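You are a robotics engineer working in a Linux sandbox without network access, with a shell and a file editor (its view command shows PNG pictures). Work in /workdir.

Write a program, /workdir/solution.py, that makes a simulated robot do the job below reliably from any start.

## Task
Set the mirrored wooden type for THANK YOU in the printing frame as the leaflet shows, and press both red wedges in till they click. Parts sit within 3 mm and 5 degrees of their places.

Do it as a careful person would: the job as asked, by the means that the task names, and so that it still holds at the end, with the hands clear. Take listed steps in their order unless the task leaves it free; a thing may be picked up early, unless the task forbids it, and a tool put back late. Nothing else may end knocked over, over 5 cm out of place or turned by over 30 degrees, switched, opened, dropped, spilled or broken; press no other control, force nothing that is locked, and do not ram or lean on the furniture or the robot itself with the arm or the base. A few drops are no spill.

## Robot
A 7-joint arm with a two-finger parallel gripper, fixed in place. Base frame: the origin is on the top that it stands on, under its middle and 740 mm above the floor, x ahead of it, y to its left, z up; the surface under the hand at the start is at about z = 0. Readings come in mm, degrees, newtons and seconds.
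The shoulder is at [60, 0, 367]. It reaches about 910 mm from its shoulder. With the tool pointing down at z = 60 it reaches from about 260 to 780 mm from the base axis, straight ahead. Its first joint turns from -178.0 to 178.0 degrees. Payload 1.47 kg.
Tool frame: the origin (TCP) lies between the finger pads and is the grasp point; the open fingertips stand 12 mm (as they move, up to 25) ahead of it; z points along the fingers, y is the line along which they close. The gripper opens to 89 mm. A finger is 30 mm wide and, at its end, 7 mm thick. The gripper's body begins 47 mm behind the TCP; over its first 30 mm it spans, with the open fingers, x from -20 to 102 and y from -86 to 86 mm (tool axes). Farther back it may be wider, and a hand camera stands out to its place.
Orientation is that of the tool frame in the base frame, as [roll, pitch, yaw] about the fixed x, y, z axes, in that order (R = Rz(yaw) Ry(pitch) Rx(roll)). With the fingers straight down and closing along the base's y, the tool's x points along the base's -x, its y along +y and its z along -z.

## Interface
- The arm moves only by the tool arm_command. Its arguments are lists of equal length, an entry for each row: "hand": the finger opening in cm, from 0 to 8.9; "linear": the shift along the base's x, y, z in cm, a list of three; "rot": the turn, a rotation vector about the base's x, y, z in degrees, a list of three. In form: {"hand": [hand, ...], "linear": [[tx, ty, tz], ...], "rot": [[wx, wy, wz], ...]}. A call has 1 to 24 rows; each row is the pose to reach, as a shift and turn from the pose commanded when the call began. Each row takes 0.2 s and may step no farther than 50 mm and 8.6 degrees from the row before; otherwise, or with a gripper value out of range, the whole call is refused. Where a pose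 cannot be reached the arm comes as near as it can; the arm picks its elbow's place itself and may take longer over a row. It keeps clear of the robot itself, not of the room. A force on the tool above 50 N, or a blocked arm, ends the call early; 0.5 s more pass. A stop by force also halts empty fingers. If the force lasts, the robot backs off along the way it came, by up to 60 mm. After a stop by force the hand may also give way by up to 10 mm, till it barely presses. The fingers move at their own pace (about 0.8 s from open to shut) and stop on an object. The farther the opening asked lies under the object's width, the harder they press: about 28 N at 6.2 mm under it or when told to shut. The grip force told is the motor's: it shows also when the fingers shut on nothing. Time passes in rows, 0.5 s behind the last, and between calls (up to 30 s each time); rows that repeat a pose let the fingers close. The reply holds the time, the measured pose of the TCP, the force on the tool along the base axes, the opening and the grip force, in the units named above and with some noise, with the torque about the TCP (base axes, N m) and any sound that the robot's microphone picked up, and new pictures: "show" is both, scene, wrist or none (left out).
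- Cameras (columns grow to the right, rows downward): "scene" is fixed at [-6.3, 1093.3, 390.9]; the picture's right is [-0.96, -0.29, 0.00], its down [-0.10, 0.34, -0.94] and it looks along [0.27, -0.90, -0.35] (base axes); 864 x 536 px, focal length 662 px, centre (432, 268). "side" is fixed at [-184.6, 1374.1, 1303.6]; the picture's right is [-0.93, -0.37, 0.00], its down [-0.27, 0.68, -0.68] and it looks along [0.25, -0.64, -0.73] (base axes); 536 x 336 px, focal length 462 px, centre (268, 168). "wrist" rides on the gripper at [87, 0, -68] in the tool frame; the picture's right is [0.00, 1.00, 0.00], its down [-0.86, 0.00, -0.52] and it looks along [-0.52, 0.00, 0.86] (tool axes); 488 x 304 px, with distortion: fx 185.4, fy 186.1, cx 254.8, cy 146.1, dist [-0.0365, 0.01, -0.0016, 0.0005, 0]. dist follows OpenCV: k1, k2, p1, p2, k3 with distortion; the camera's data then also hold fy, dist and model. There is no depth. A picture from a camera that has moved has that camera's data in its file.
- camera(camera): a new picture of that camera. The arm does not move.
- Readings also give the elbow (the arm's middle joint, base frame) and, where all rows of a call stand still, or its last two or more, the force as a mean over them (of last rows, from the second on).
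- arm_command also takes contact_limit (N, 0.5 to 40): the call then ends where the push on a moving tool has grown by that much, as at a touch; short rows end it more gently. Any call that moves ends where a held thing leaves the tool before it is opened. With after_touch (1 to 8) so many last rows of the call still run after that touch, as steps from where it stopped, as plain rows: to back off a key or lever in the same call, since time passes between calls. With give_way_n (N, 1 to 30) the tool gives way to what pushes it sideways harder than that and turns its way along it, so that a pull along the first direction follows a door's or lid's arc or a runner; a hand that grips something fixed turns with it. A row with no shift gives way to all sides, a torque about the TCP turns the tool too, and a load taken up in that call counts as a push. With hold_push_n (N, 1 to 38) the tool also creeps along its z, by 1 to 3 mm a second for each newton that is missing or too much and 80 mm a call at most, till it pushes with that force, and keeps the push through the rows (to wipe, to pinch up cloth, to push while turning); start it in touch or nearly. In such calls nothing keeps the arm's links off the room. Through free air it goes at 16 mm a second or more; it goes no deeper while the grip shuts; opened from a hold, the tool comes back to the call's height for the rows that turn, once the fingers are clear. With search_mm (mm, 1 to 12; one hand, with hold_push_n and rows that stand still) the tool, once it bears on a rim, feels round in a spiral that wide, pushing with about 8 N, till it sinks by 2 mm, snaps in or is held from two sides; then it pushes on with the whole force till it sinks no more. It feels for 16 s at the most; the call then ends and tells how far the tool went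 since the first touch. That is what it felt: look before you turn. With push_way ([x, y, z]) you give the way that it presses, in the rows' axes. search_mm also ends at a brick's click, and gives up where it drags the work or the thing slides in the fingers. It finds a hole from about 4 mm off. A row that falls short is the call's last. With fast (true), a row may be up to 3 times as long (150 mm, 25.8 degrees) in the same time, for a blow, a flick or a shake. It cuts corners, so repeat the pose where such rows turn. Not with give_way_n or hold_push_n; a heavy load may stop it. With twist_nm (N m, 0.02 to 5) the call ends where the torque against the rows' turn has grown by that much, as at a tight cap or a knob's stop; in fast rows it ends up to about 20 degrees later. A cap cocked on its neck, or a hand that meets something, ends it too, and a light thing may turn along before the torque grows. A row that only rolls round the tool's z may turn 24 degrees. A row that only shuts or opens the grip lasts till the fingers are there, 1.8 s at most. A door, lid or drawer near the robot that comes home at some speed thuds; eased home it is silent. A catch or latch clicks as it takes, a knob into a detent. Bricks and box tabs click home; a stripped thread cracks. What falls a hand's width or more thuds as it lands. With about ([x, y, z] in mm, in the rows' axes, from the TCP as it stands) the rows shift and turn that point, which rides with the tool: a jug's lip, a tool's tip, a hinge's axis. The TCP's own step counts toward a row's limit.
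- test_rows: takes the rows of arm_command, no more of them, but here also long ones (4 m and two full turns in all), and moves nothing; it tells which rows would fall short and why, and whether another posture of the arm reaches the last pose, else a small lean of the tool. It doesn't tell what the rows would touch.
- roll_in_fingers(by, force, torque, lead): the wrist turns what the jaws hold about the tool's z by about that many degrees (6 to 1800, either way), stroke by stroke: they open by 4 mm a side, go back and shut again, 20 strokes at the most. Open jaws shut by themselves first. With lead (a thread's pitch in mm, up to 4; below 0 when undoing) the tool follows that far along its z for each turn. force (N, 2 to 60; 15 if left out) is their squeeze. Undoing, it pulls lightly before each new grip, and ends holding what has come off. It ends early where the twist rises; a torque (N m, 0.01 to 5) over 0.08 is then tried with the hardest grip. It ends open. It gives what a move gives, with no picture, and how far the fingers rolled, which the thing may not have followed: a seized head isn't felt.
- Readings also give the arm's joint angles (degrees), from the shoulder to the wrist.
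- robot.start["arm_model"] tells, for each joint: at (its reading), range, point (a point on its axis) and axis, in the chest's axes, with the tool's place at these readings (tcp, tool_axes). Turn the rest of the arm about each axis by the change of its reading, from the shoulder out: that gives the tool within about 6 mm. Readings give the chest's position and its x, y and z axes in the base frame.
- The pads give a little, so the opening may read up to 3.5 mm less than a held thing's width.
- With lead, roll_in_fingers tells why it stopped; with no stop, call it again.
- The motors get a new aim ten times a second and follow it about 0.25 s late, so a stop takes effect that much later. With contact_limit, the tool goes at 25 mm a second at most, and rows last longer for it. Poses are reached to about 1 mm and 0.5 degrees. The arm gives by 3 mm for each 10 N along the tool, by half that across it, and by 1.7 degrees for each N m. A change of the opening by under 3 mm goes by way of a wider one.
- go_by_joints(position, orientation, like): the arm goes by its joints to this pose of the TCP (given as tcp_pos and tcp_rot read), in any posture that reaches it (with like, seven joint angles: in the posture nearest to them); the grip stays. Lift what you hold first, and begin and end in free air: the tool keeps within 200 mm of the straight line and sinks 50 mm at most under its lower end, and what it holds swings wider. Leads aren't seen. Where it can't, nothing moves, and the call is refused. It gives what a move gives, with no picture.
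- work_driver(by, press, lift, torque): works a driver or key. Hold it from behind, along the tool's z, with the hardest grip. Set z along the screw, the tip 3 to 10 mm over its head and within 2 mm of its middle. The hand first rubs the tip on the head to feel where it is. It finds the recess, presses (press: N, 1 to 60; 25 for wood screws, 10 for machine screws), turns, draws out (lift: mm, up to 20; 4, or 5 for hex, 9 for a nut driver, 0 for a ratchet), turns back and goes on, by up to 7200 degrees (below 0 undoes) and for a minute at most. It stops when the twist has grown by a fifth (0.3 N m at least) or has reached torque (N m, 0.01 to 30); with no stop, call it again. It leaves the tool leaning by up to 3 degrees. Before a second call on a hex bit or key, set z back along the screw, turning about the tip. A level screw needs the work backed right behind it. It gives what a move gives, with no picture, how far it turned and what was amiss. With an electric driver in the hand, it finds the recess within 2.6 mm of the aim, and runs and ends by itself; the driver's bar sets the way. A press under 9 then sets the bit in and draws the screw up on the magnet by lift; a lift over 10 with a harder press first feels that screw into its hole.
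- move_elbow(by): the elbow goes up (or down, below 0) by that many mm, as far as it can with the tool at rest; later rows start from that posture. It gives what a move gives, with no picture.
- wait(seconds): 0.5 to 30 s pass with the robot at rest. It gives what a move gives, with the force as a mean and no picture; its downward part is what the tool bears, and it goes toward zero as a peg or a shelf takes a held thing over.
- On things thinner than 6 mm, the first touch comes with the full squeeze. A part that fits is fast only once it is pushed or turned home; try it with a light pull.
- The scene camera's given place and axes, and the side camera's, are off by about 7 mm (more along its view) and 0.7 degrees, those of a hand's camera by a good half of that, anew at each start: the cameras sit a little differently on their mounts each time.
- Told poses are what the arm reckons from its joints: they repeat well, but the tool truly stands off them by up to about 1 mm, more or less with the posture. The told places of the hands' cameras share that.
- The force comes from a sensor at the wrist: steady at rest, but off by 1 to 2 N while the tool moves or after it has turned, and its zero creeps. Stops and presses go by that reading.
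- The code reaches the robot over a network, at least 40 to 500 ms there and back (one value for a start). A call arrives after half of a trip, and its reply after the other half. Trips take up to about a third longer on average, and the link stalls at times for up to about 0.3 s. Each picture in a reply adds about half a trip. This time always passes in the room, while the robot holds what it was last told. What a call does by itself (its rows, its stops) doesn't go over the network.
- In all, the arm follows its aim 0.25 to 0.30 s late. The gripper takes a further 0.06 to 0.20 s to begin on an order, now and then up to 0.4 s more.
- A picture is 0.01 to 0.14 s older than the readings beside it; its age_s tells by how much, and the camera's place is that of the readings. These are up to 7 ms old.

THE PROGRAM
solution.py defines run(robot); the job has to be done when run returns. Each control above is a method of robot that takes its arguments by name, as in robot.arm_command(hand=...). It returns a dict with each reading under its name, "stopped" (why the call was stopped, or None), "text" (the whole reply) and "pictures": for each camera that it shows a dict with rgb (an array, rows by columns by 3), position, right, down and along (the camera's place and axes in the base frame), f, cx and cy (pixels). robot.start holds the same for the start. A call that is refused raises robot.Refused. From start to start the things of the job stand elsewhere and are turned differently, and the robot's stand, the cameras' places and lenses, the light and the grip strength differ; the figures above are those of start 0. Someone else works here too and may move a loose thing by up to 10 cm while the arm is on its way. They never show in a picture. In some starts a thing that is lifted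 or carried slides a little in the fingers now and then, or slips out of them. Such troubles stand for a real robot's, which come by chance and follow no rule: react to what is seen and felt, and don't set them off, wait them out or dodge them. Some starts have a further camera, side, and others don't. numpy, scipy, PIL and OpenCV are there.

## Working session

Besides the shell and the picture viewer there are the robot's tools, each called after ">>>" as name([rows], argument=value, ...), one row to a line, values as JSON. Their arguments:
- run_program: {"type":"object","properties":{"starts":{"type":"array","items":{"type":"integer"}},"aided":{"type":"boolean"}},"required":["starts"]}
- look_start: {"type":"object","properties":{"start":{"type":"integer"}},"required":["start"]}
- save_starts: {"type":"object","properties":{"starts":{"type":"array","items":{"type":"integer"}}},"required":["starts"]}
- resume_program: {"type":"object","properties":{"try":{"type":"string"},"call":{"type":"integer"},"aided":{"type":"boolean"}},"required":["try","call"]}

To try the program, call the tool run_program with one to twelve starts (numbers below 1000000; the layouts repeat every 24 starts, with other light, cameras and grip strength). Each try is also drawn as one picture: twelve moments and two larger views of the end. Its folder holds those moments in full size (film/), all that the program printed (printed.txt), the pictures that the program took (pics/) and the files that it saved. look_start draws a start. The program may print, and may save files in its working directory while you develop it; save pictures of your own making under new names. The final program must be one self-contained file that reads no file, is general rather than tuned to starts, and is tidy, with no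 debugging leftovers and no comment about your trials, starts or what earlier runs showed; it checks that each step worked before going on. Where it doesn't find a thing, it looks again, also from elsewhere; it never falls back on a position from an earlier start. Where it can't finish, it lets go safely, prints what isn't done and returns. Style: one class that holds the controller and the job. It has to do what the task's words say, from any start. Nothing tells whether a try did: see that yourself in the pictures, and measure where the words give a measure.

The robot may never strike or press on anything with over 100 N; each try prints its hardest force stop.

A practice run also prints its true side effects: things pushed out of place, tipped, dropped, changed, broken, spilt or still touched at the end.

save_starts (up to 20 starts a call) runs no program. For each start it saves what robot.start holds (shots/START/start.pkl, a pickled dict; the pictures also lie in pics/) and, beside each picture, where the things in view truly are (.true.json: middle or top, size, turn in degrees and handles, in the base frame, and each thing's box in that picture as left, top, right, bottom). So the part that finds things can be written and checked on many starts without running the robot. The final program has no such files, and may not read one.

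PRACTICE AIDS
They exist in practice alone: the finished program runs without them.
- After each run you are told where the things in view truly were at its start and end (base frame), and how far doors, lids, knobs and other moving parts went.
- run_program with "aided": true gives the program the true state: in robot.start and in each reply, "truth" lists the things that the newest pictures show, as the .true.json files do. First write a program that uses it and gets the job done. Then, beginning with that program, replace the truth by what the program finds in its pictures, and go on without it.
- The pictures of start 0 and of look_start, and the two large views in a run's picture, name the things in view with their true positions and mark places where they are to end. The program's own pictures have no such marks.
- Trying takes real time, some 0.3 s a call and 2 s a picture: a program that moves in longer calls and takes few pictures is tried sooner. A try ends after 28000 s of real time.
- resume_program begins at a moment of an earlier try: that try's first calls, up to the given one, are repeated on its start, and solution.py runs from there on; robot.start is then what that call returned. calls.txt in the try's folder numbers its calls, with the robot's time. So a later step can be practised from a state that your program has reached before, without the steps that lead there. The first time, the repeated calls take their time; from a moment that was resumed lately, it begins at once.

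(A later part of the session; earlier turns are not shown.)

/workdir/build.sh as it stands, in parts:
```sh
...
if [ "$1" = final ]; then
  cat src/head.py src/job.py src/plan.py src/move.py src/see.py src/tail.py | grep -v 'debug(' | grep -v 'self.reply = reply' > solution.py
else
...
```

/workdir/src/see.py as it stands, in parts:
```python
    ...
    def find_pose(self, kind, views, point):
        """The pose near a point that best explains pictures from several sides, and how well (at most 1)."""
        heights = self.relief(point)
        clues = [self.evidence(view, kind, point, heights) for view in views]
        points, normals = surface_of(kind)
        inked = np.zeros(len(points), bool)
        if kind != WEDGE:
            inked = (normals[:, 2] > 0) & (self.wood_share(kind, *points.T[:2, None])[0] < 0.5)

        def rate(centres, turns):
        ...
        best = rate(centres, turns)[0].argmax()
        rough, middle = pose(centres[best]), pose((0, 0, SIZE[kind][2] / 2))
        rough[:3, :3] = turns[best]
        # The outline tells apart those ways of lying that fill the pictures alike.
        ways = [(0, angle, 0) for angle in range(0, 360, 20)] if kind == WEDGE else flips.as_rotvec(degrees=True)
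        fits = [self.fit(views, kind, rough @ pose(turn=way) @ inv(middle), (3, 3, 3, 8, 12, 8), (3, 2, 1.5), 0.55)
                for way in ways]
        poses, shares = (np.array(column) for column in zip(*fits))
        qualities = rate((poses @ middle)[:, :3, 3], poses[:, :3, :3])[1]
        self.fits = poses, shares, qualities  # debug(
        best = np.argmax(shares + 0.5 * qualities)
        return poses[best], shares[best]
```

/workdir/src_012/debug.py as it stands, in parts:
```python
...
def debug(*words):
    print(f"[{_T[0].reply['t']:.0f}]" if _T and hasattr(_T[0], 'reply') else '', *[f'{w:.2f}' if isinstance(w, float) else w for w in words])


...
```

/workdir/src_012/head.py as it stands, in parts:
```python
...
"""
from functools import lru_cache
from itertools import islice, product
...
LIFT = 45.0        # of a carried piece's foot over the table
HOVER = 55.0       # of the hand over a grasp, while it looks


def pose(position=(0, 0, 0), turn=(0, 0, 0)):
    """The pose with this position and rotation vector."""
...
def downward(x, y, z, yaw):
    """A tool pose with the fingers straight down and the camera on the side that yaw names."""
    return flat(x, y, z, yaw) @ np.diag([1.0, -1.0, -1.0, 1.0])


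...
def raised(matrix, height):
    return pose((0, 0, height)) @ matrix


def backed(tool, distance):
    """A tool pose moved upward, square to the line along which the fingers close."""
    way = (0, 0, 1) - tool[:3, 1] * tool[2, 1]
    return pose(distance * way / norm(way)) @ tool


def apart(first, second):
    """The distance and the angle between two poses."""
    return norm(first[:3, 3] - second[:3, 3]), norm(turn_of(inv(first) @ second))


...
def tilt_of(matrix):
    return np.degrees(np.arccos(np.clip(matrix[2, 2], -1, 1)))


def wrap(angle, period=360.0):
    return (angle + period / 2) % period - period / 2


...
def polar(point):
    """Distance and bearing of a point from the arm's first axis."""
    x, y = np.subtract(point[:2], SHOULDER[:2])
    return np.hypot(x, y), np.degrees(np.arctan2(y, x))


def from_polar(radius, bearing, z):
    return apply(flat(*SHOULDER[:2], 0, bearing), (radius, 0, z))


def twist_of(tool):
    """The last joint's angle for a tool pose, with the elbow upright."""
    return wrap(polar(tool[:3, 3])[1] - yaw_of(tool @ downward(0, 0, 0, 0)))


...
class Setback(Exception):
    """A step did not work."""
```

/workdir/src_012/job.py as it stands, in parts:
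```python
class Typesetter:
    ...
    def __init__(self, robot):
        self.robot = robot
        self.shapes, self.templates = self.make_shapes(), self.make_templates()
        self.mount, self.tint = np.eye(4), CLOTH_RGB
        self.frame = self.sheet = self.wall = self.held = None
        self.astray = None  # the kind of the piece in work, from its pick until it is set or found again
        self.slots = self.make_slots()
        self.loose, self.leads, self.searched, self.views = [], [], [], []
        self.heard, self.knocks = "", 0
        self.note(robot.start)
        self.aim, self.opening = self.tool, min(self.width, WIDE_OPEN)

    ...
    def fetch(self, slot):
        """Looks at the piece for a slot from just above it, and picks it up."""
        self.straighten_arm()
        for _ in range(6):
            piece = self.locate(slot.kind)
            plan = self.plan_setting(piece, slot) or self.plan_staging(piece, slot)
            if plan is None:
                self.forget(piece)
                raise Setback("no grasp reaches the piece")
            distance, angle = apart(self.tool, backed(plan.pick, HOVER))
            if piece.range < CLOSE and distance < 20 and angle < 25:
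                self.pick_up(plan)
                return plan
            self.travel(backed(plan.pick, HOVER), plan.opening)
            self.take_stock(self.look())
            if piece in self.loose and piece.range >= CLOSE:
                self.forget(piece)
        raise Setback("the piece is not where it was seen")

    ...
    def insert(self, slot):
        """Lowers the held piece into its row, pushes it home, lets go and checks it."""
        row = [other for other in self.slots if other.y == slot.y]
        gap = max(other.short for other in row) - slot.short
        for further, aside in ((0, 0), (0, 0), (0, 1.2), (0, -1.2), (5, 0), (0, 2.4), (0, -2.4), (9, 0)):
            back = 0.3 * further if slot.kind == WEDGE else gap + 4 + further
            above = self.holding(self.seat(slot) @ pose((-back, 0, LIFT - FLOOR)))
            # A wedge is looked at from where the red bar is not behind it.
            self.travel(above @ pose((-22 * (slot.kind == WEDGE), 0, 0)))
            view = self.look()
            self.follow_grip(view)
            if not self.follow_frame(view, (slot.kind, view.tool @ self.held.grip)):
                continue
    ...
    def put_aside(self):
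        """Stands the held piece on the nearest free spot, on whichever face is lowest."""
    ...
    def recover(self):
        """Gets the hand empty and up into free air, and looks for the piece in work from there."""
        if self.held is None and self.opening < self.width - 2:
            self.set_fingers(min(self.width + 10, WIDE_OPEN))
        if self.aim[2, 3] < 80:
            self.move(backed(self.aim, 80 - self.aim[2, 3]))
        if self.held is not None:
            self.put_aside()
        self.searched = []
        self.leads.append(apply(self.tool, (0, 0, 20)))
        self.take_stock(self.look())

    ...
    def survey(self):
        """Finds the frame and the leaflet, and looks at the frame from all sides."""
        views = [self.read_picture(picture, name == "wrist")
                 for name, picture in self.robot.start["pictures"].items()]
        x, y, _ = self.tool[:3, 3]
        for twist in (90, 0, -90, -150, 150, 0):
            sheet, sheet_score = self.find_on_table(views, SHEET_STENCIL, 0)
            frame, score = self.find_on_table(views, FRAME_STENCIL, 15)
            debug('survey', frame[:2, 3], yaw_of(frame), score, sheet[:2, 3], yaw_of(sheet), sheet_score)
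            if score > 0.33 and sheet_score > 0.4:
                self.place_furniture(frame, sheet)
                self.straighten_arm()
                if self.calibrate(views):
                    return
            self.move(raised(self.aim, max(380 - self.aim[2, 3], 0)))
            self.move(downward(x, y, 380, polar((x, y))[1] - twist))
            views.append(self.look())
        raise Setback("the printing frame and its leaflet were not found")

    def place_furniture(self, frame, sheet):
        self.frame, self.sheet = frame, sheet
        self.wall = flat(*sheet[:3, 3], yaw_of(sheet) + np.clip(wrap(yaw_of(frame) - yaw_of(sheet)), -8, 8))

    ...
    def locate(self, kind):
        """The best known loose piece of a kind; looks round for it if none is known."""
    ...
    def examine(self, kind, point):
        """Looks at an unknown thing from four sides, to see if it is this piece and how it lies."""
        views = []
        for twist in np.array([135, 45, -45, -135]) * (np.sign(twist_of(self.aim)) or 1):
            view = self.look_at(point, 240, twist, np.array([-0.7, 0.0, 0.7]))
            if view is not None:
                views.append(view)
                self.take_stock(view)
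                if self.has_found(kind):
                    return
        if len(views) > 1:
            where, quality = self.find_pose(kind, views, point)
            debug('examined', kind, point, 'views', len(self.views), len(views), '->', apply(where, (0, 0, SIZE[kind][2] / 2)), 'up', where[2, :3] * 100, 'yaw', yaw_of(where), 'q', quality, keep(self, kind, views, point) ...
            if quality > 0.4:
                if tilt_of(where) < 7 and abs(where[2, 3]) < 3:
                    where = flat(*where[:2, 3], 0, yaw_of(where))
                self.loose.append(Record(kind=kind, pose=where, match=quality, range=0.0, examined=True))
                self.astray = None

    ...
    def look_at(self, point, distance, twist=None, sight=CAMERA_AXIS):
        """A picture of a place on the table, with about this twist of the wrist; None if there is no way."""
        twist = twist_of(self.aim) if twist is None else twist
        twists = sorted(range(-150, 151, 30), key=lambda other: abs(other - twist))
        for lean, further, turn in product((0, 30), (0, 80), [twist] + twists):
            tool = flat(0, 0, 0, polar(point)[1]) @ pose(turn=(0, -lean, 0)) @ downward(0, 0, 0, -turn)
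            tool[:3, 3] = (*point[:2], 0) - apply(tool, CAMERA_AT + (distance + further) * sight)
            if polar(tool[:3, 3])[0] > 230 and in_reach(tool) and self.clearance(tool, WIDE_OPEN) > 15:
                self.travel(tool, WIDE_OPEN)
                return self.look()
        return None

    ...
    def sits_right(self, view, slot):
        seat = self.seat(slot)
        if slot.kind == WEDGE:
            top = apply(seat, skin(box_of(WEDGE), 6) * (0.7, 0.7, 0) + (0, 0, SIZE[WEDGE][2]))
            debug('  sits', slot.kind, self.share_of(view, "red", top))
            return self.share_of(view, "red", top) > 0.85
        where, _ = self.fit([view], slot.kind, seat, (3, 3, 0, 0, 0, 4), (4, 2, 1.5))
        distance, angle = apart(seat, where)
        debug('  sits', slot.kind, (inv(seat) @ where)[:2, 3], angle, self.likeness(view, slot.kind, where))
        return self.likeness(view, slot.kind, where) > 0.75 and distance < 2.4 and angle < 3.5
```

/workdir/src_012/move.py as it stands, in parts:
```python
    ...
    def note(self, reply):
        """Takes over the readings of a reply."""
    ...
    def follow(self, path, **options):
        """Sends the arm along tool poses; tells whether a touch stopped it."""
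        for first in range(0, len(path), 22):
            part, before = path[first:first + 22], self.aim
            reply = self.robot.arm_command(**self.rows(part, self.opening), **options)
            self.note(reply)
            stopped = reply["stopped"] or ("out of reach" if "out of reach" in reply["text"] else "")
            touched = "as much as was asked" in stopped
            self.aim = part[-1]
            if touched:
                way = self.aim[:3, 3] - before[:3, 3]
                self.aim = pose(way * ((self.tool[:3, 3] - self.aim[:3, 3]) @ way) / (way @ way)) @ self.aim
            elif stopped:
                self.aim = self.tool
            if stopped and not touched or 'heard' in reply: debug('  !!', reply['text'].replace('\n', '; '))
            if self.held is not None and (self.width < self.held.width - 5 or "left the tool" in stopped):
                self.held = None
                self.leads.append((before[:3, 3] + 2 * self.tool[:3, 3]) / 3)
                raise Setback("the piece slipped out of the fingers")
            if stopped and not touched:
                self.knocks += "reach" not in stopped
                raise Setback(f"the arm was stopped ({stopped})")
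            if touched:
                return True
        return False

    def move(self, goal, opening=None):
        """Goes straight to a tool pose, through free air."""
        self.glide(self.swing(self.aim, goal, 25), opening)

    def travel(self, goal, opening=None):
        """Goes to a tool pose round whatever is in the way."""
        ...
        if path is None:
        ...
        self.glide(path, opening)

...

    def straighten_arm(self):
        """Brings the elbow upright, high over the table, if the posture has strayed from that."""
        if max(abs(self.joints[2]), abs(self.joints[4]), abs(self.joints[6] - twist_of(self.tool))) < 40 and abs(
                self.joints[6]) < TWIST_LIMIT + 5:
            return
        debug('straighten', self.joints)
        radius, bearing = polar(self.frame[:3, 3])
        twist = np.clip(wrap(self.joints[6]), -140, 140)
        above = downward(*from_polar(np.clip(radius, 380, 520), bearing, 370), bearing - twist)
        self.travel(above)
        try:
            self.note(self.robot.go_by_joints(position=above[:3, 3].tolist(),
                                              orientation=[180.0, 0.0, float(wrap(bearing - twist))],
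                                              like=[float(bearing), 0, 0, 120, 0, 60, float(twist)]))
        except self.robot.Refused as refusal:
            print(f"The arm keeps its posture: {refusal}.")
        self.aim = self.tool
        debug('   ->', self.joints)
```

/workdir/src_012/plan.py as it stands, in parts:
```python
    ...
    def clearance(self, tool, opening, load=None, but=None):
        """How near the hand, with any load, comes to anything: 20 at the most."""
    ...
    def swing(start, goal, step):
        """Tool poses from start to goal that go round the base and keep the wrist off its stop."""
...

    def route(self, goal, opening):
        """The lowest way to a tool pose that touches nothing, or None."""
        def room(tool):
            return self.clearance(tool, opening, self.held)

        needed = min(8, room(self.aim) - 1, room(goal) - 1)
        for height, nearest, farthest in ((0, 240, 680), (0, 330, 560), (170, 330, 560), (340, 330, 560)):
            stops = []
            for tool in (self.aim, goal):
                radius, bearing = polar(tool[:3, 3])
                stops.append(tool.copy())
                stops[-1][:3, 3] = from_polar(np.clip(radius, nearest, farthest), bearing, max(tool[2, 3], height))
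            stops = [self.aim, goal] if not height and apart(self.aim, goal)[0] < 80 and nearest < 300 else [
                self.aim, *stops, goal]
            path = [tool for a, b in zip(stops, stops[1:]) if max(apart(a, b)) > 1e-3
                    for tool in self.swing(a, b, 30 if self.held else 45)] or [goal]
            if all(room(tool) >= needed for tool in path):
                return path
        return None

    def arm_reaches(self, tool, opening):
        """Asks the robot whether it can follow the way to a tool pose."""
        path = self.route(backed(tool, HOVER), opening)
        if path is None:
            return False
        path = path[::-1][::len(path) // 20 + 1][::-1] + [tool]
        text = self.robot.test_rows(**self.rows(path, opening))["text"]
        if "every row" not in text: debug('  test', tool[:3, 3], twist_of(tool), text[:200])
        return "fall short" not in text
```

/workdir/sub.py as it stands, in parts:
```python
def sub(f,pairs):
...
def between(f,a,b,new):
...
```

```bash
cd /workdir && python3 - <<'E'
from sub import *
sub('src/see.py',[
('''        qualities = rate((poses @ middle)[:, :3, 3], poses[:, :3, :3])[1]
        self.fits = poses, shares, qualities  # debug(
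        best = np.argmax(shares + 0.5 * qualities)
        return poses[best], shares[best]
''','''        qualities = rate((poses @ middle)[:, :3, 3], poses[:, :3, :3])[1]
        self.fits = poses, shares, qualities  # debug(
        scores = shares + 0.5 * qualities
        return poses[scores.argmax()], scores.max()
'''),
('''best explains pictures from several sides, and how well (at most 1)."""''','''best explains pictures from several sides, and how well."""'''),
])
sub('src/job.py',[
('if quality > 0.4:','if quality > 0.55:'),
('''        self.straighten_arm()
        for _ in range(6):
            piece = self.locate(slot.kind)
''','''        for _ in range(7):
            piece = self.locate(slot.kind)
            self.straighten_arm()
'''),
('''        if self.aim[2, 3] < 80:
            self.move(backed(self.aim, 80 - self.aim[2, 3]))
        if self.held is not None:
            self.put_aside()
''','''        with suppress(Setback):
            self.move(backed(self.aim, max(80 - self.aim[2, 3], 0)))
        if self.stuck:
            self.straighten_arm()
        if self.held is not None:
            self.put_aside()
'''),
('''        twist = twist_of(self.aim) if twist is None else twist
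''','''        self.straighten_arm()
        twist = twist_of(self.aim) if twist is None else twist
'''),
('''                self.place_furniture(frame, sheet)
                self.straighten_arm()
''','''                self.place_furniture(frame, sheet)
'''),
('and distance < 2.4 and angle < 3.5','and distance < 3 + slot.short / 10 and angle < 4'),
('''(5, 0), (0, 2.4), (0, -2.4), (9, 0)):''','''(5, 0), (-3, 0), (0, 2.4), (0, -2.4), (9, 0)):'''),
('self.heard, self.knocks = "", 0','self.heard, self.knocks, self.stuck = "", 0, False') if False else ('x, y, _ = self.tool[:3, 3]','x, y, _ = self.tool[:3, 3]'),
])
sub('src/head.py',[
('from functools import lru_cache','from contextlib import suppress\nfrom functools import lru_cache'),
('''        self.heard, self.knocks = "", 0
''','''        self.heard, self.knocks, self.stuck = "", 0, False
'''),
])
between('src/plan.py','    def route(self','    def arm_reaches','''    def route(self, goal, opening):
        """The lowest way to a tool pose that touches nothing, or None. On longer ways the tool is upright."""
        def room(tool):
            return self.clearance(tool, opening, self.held)

        def upright(tool, height, nearest, farthest):
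            radius, bearing = polar(tool[:3, 3])
            point = from_polar(np.clip(radius, nearest, farthest), bearing, max(tool[2, 3], height))
            return downward(*point, bearing - twist_of(tool))

        needed = min(8, room(self.aim) - 1, room(goal) - 1)
        distance, angle = apart(self.aim, goal)
        ways = [[]] if distance < 80 and angle < 30 else []
        ways += [[upright(self.aim, *limits), upright(goal, *limits)] for limits in ROUTES]
        for way in ways:
            stops = [self.aim, *way, goal]
            path = [tool for a, b in zip(stops, stops[1:]) if max(apart(a, b)) > 1e-3
                    for tool in self.swing(a, b, 30 if self.held else 45)] or [goal]
            if all(room(tool) >= needed for tool in path):
                return path
        return None

''')
sub('src/head.py',[('''HOVER = 55.0       # of the hand over a grasp, while it looks
''','''HOVER = 55.0       # of the hand over a grasp, while it looks
# Ways for the hand, lowest first: its least height, and its least and greatest distance from the base.
ROUTES = ((0, 240, 680), (0, 330, 560), (100, 240, 680), (100, 330, 560), (170, 330, 560), (340, 330, 560))
''')])
sub('src/move.py',[('''                self.knocks += "reach" not in stopped
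''','''                self.stuck = "reach" in stopped
                self.knocks += not self.stuck and "left the tool" not in stopped
''')])
between('src/move.py','    def straighten_arm',None,'''    def straighten_arm(self):
        """Brings the elbow upright, high over the table, if the arm is stuck or has strayed from that posture."""
        upper_arm, forearm, wrist = self.joints[2::2]
        strayed = max(abs(upper_arm), abs(forearm), abs(wrist - twist_of(self.tool)), abs(wrist) - 130) > 40
        if not (self.stuck or strayed and tilt_of(self.tool) > 168):
            return
        debug('straighten', self.joints)
        radius, bearing = polar(self.frame[:3, 3])
        twist = np.clip(twist_of(self.aim), -140, 140)
        above = downward(*from_polar(np.clip(radius, 380, 520), bearing, 370), bearing - twist)
        with suppress(Setback):
            self.travel(above)
        with suppress(Setback):
            self.travel(raised(self.aim, max(300 - self.aim[2, 3], 0)))
        if self.tool[2, 3] < 150:
            raise Setback("the hand cannot be lifted")
        with suppress(self.robot.Refused):
            self.note(self.robot.go_by_joints(position=above[:3, 3].tolist(),
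                                              orientation=[180.0, 0.0, float(wrap(bearing - twist))],
                                              like=[float(bearing), 0, 0, 120, 0, 60, float(twist)]))
        self.aim, self.stuck = self.tool, False
        debug('   ->', self.joints)
''')
E
./build.sh && cat tplan.py; python3 tplan.py 0 7 12 20 15 14 2>&1 | tail -30
```

```text
1561 solution.py
from tv import *
import sys
Fake.test_rows=lambda s,**k: dict(text='every row is in reach')
def kind_of(n):
    if 'wedge' in n: return WEDGE
    if 'diamond' in n: return 'D'
    if n.startswith('letter'): return n.split()[1].upper()
def setup(s):
    d=pickle.load(open(f'/workdir/shots/{s}/start.pkl','rb'))
    T=truth(s); ws=list(views(d).values()); v.mount=np.eye(4)
    fr=[t for t in T if 'frame' in t['name']]
    v.frame=v.sheet=v.wall=None
    sheet,sc=v.find_on_table(ws,SHEET_STENCIL,0)
    if not fr: return None
    fr=fr[0]; frame=flat(*fr['centre'][:2],0,fr['yaw'])
    if s==7: sheet=flat(482,341,0,-87.8)
    v.place_furniture(frame,sheet)
    v.loose=[Record(kind=kind_of(t['name']),pose=flat(*t['centre'][:2],0,t['yaw']),match=1,range=100,examined=False) for t in T if kind_of(t['name'])]
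    v.slots=v.make_slots(); v.held=None
    v.aim=v.tool=downward(*frame[:2,3],200,polar(frame[:3,3])[1])
    v.is_bare=lambda point: v.in_work_area(point) and not any(box_distance(point + (0, 0, 10), where, box) < 55 for where, box in v.obstacles())
    return sc
if __name__=='__main__':
  for s in map(int,sys.argv[1:]):
    sc=setup(s)
    if sc is None: print(s,'no frame'); continue
    out=[]
    for slot in v.slots:
        c=[p for p in v.loose if p.kind==slot.kind]
        if not c: out.append(slot.kind+'?'); slot.filled=True; continue
        p=c[0]; t=time.process_time(); slot.short=v.shortfall(slot)
        if slot.short: out.append(f'short{slot.short}')
        plan=v.plan_setting(p,slot)
        if plan is None:
            plan=v.plan_staging(p,slot)
            if plan is None: out.append(f'{slot.kind}:NONE{p.pose[:2,3]}')
            else:
                stood=plan.put@plan.grip
                out.append(f'{slot.kind}:stage z{plan.pick[:3,2]} tw{twist_of(plan.pick):.0f} w{plan.width} {p.pose[:2,3]}->{stood[:2,3].round()} tilt{tilt_of(stood):.0f} ({time.process_time()-t:.1f}s)')
        else: out.append(f'{slot.kind[0]}')
        v.loose.remove(p); slot.filled=True
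        for o in v.slots:
            if o.y==slot.y: o.short=min(o.short,slot.short)
    print(s,f'{sc:.2f}',' '.join(out),flush=True)
0 0.69 T H A N K Y:stage z[-0.09  0.   -1.  ] tw-18 w40.0 [169. -45.]->[342. 171.] tilt0 (0.2s) O U D w w
7 0.67 T H:stage z[-0.33 -0.27 -0.91] tw-4 w40.0 [178.  82.]->[406. 228.] tilt5 (0.2s) A N K:stage z[ 0.57  0.02 -0.82] tw-128 w40.0 [523. 617.]->[401. 521.] tilt15 (0.4s) short35 Y O U D w w
12 0.75 T H A N K:stage z[ 0.41 -0.58 -0.71] tw40 w40.0 [ 847. -222.]->[ 702. -177.] tilt0 (0.1s) Y O U D w w
20 0.85 T H:stage z[ 0.71 -0.05 -0.71] tw30 w40.0 [807. 361.]->[707. 156.] tilt0 (0.1s) A N K Y O U D:stage z[ 0.08  0.15 -0.98] tw-43 w64.0 [754. 242.]->[707. 156.] tilt0 (0.1s) wedge:stage z[ 0.03  0.17 -0.98] tw128 w39.0 [703. 338.]->[683. 237.] tilt0 (0.2s) w
15 0.62 T H A N K:stage z[ 0.  0. -1.] tw-102 w32.0 [642. 384.]->[563. 436.] tilt0 (0.1s) Y O U D wedge:stage z[-0.23 -0.11 -0.97] tw3 w39.0 [169.  58.]->[229. 283.] tilt0 (0.2s) w
14 0.71 T H A N:stage z[-0.3  -0.17 -0.94] tw-162 w35.0 [169. 126.]->[ 32. 329.] tilt0 (0.6s) K:stage z[ 0.07  0.05 -1.  ] tw-0 w32.0 [631. 459.]->[538. 464.] tilt0 (0.2s) Y O U:stage z[ 0.05  0.07 -1.  ] tw4 w31.0 [406. 640.]->[390. 530.] tilt0 (0.1s) D w wTraceback (most recent call last):
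  File "<stdin>", line 46, in <module>
  File "/workdir/sub.py", line 4, in sub
    assert a in s,(f,a)
           ^^^^^^
AssertionError: ('src/head.py', '        self.heard, self.knocks = "", 0\n')
```

```bash
cd /workdir && grep -n "self.heard, self.knocks" src/*.py; grep -n suppress src/*.py; python3 - <<'E'
from sub import *
sub('src/head.py',[
('from functools import lru_cache','from contextlib import suppress\nfrom functools import lru_cache'),])
sub('src/job.py',[
('''        self.heard, self.knocks = "", 0
''','''        self.heard, self.knocks, self.stuck = "", 0, False
'''),
])
between('src/plan.py','    def route(self','    def arm_reaches','''    def route(self, goal, opening):
        """The lowest way to a tool pose that touches nothing, or None. On longer ways the tool is upright."""
        def room(tool):
            return self.clearance(tool, opening, self.held)

        def upright(tool, height, nearest, farthest):
            radius, bearing = polar(tool[:3, 3])
            point = from_polar(np.clip(radius, nearest, farthest), bearing, max(tool[2, 3], height))
            return downward(*point, bearing - twist_of(tool))

        needed = min(8, room(self.aim) - 1, room(goal) - 1)
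        distance, angle = apart(self.aim, goal)
        ways = [[]] if distance < 80 and angle < 30 else []
        ways += [[upright(self.aim, *limits), upright(goal, *limits)] for limits in ROUTES]
        for way in ways:
            stops = [self.aim, *way, goal]
            path = [tool for a, b in zip(stops, stops[1:]) if max(apart(a, b)) > 1e-3
                    for tool in self.swing(a, b, 30 if self.held else 45)] or [goal]
            if all(room(tool) >= needed for tool in path):
                return path
        return None

''')
sub('src/head.py',[('''HOVER = 55.0       # of the hand over a grasp, while it looks
''','''HOVER = 55.0       # of the hand over a grasp, while it looks
# Ways for the hand, lowest first: its least height, and its least and greatest distance from the base.
ROUTES = ((0, 240, 680), (0, 330, 560), (100, 240, 680), (100, 330, 560), (170, 330, 560), (340, 330, 560))
''')])
sub('src/move.py',[('''                self.knocks += "reach" not in stopped
''','''                self.stuck = "reach" in stopped
                self.knocks += not self.stuck and "left the tool" not in stopped
''')])
between('src/move.py','    def straighten_arm',None,'''    def straighten_arm(self):
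        """Brings the elbow upright, high over the table, if the arm is stuck or has strayed from that posture."""
        upper_arm, forearm, wrist = self.joints[2::2]
        strayed = max(abs(upper_arm), abs(forearm), abs(wrist - twist_of(self.tool)), abs(wrist) - 130) > 40
        if not (self.stuck or strayed and tilt_of(self.tool) > 168):
            return
        debug('straighten', self.joints)
        radius, bearing = polar(self.frame[:3, 3])
        twist = np.clip(twist_of(self.aim), -140, 140)
        above = downward(*from_polar(np.clip(radius, 380, 520), bearing, 370), bearing - twist)
        with suppress(Setback):
            self.travel(above)
        with suppress(Setback):
            self.travel(raised(self.aim, max(300 - self.aim[2, 3], 0)))
        if self.tool[2, 3] < 150:
            raise Setback("the hand cannot be lifted")
        with suppress(self.robot.Refused):
            self.note(self.robot.go_by_joints(position=above[:3, 3].tolist(),
                                              orientation=[180.0, 0.0, float(wrap(bearing - twist))],
                                              like=[float(bearing), 0, 0, 120, 0, 60, float(twist)]))
        self.aim, self.stuck = self.tool, False
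        debug('   ->', self.joints)
''')
E
./build.sh; python3 tplan.py 0 7 12 20 15 14 2>&1 | tail -30
```

```text
src/job.py:12:        self.heard, self.knocks = "", 0
src/debug.py:4:np.set_printoptions(suppress=True, precision=1, linewidth=250)
src/job.py:202:        with suppress(Setback):
1570 solution.py
0 0.69 T H A N K Y:stage z[-0.09  0.   -1.  ] tw-18 w40.0 [169. -45.]->[342. 171.] tilt0 (0.2s) O U D w w
7 0.67 T H:stage z[-0.33 -0.27 -0.91] tw-4 w40.0 [178.  82.]->[406. 228.] tilt5 (0.2s) A N K:stage z[ 0.57  0.02 -0.82] tw-128 w40.0 [523. 617.]->[401. 521.] tilt15 (0.4s) short35 Y O U D w w
12 0.75 T H A N K:stage z[ 0.41 -0.58 -0.71] tw40 w40.0 [ 847. -222.]->[ 702. -177.] tilt0 (0.1s) Y O U D w w
20 0.85 T H:stage z[ 0.71 -0.05 -0.71] tw30 w40.0 [807. 361.]->[707. 156.] tilt0 (0.2s) A N K Y O U D:stage z[ 0.08  0.15 -0.98] tw-43 w64.0 [754. 242.]->[707. 156.] tilt0 (0.2s) wedge:stage z[ 0.03  0.17 -0.98] tw128 w39.0 [703. 338.]->[683. 237.] tilt0 (0.2s) w
15 0.62 T H A N K:stage z[ 0.  0. -1.] tw-102 w32.0 [642. 384.]->[563. 436.] tilt0 (0.1s) Y O U D wedge:stage z[-0.23 -0.11 -0.97] tw3 w39.0 [169.  58.]->[229. 283.] tilt0 (0.2s) w
14 0.71 T H A N:stage z[-0.3  -0.17 -0.94] tw-162 w35.0 [169. 126.]->[ 32. 329.] tilt0 (0.5s) K:stage z[ 0.07  0.05 -1.  ] tw-0 w32.0 [631. 459.]->[538. 464.] tilt0 (0.1s) Y O U:stage z[ 0.05  0.07 -1.  ] tw4 w31.0 [406. 640.]->[390. 530.] tilt0 (0.1s) D w w
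```

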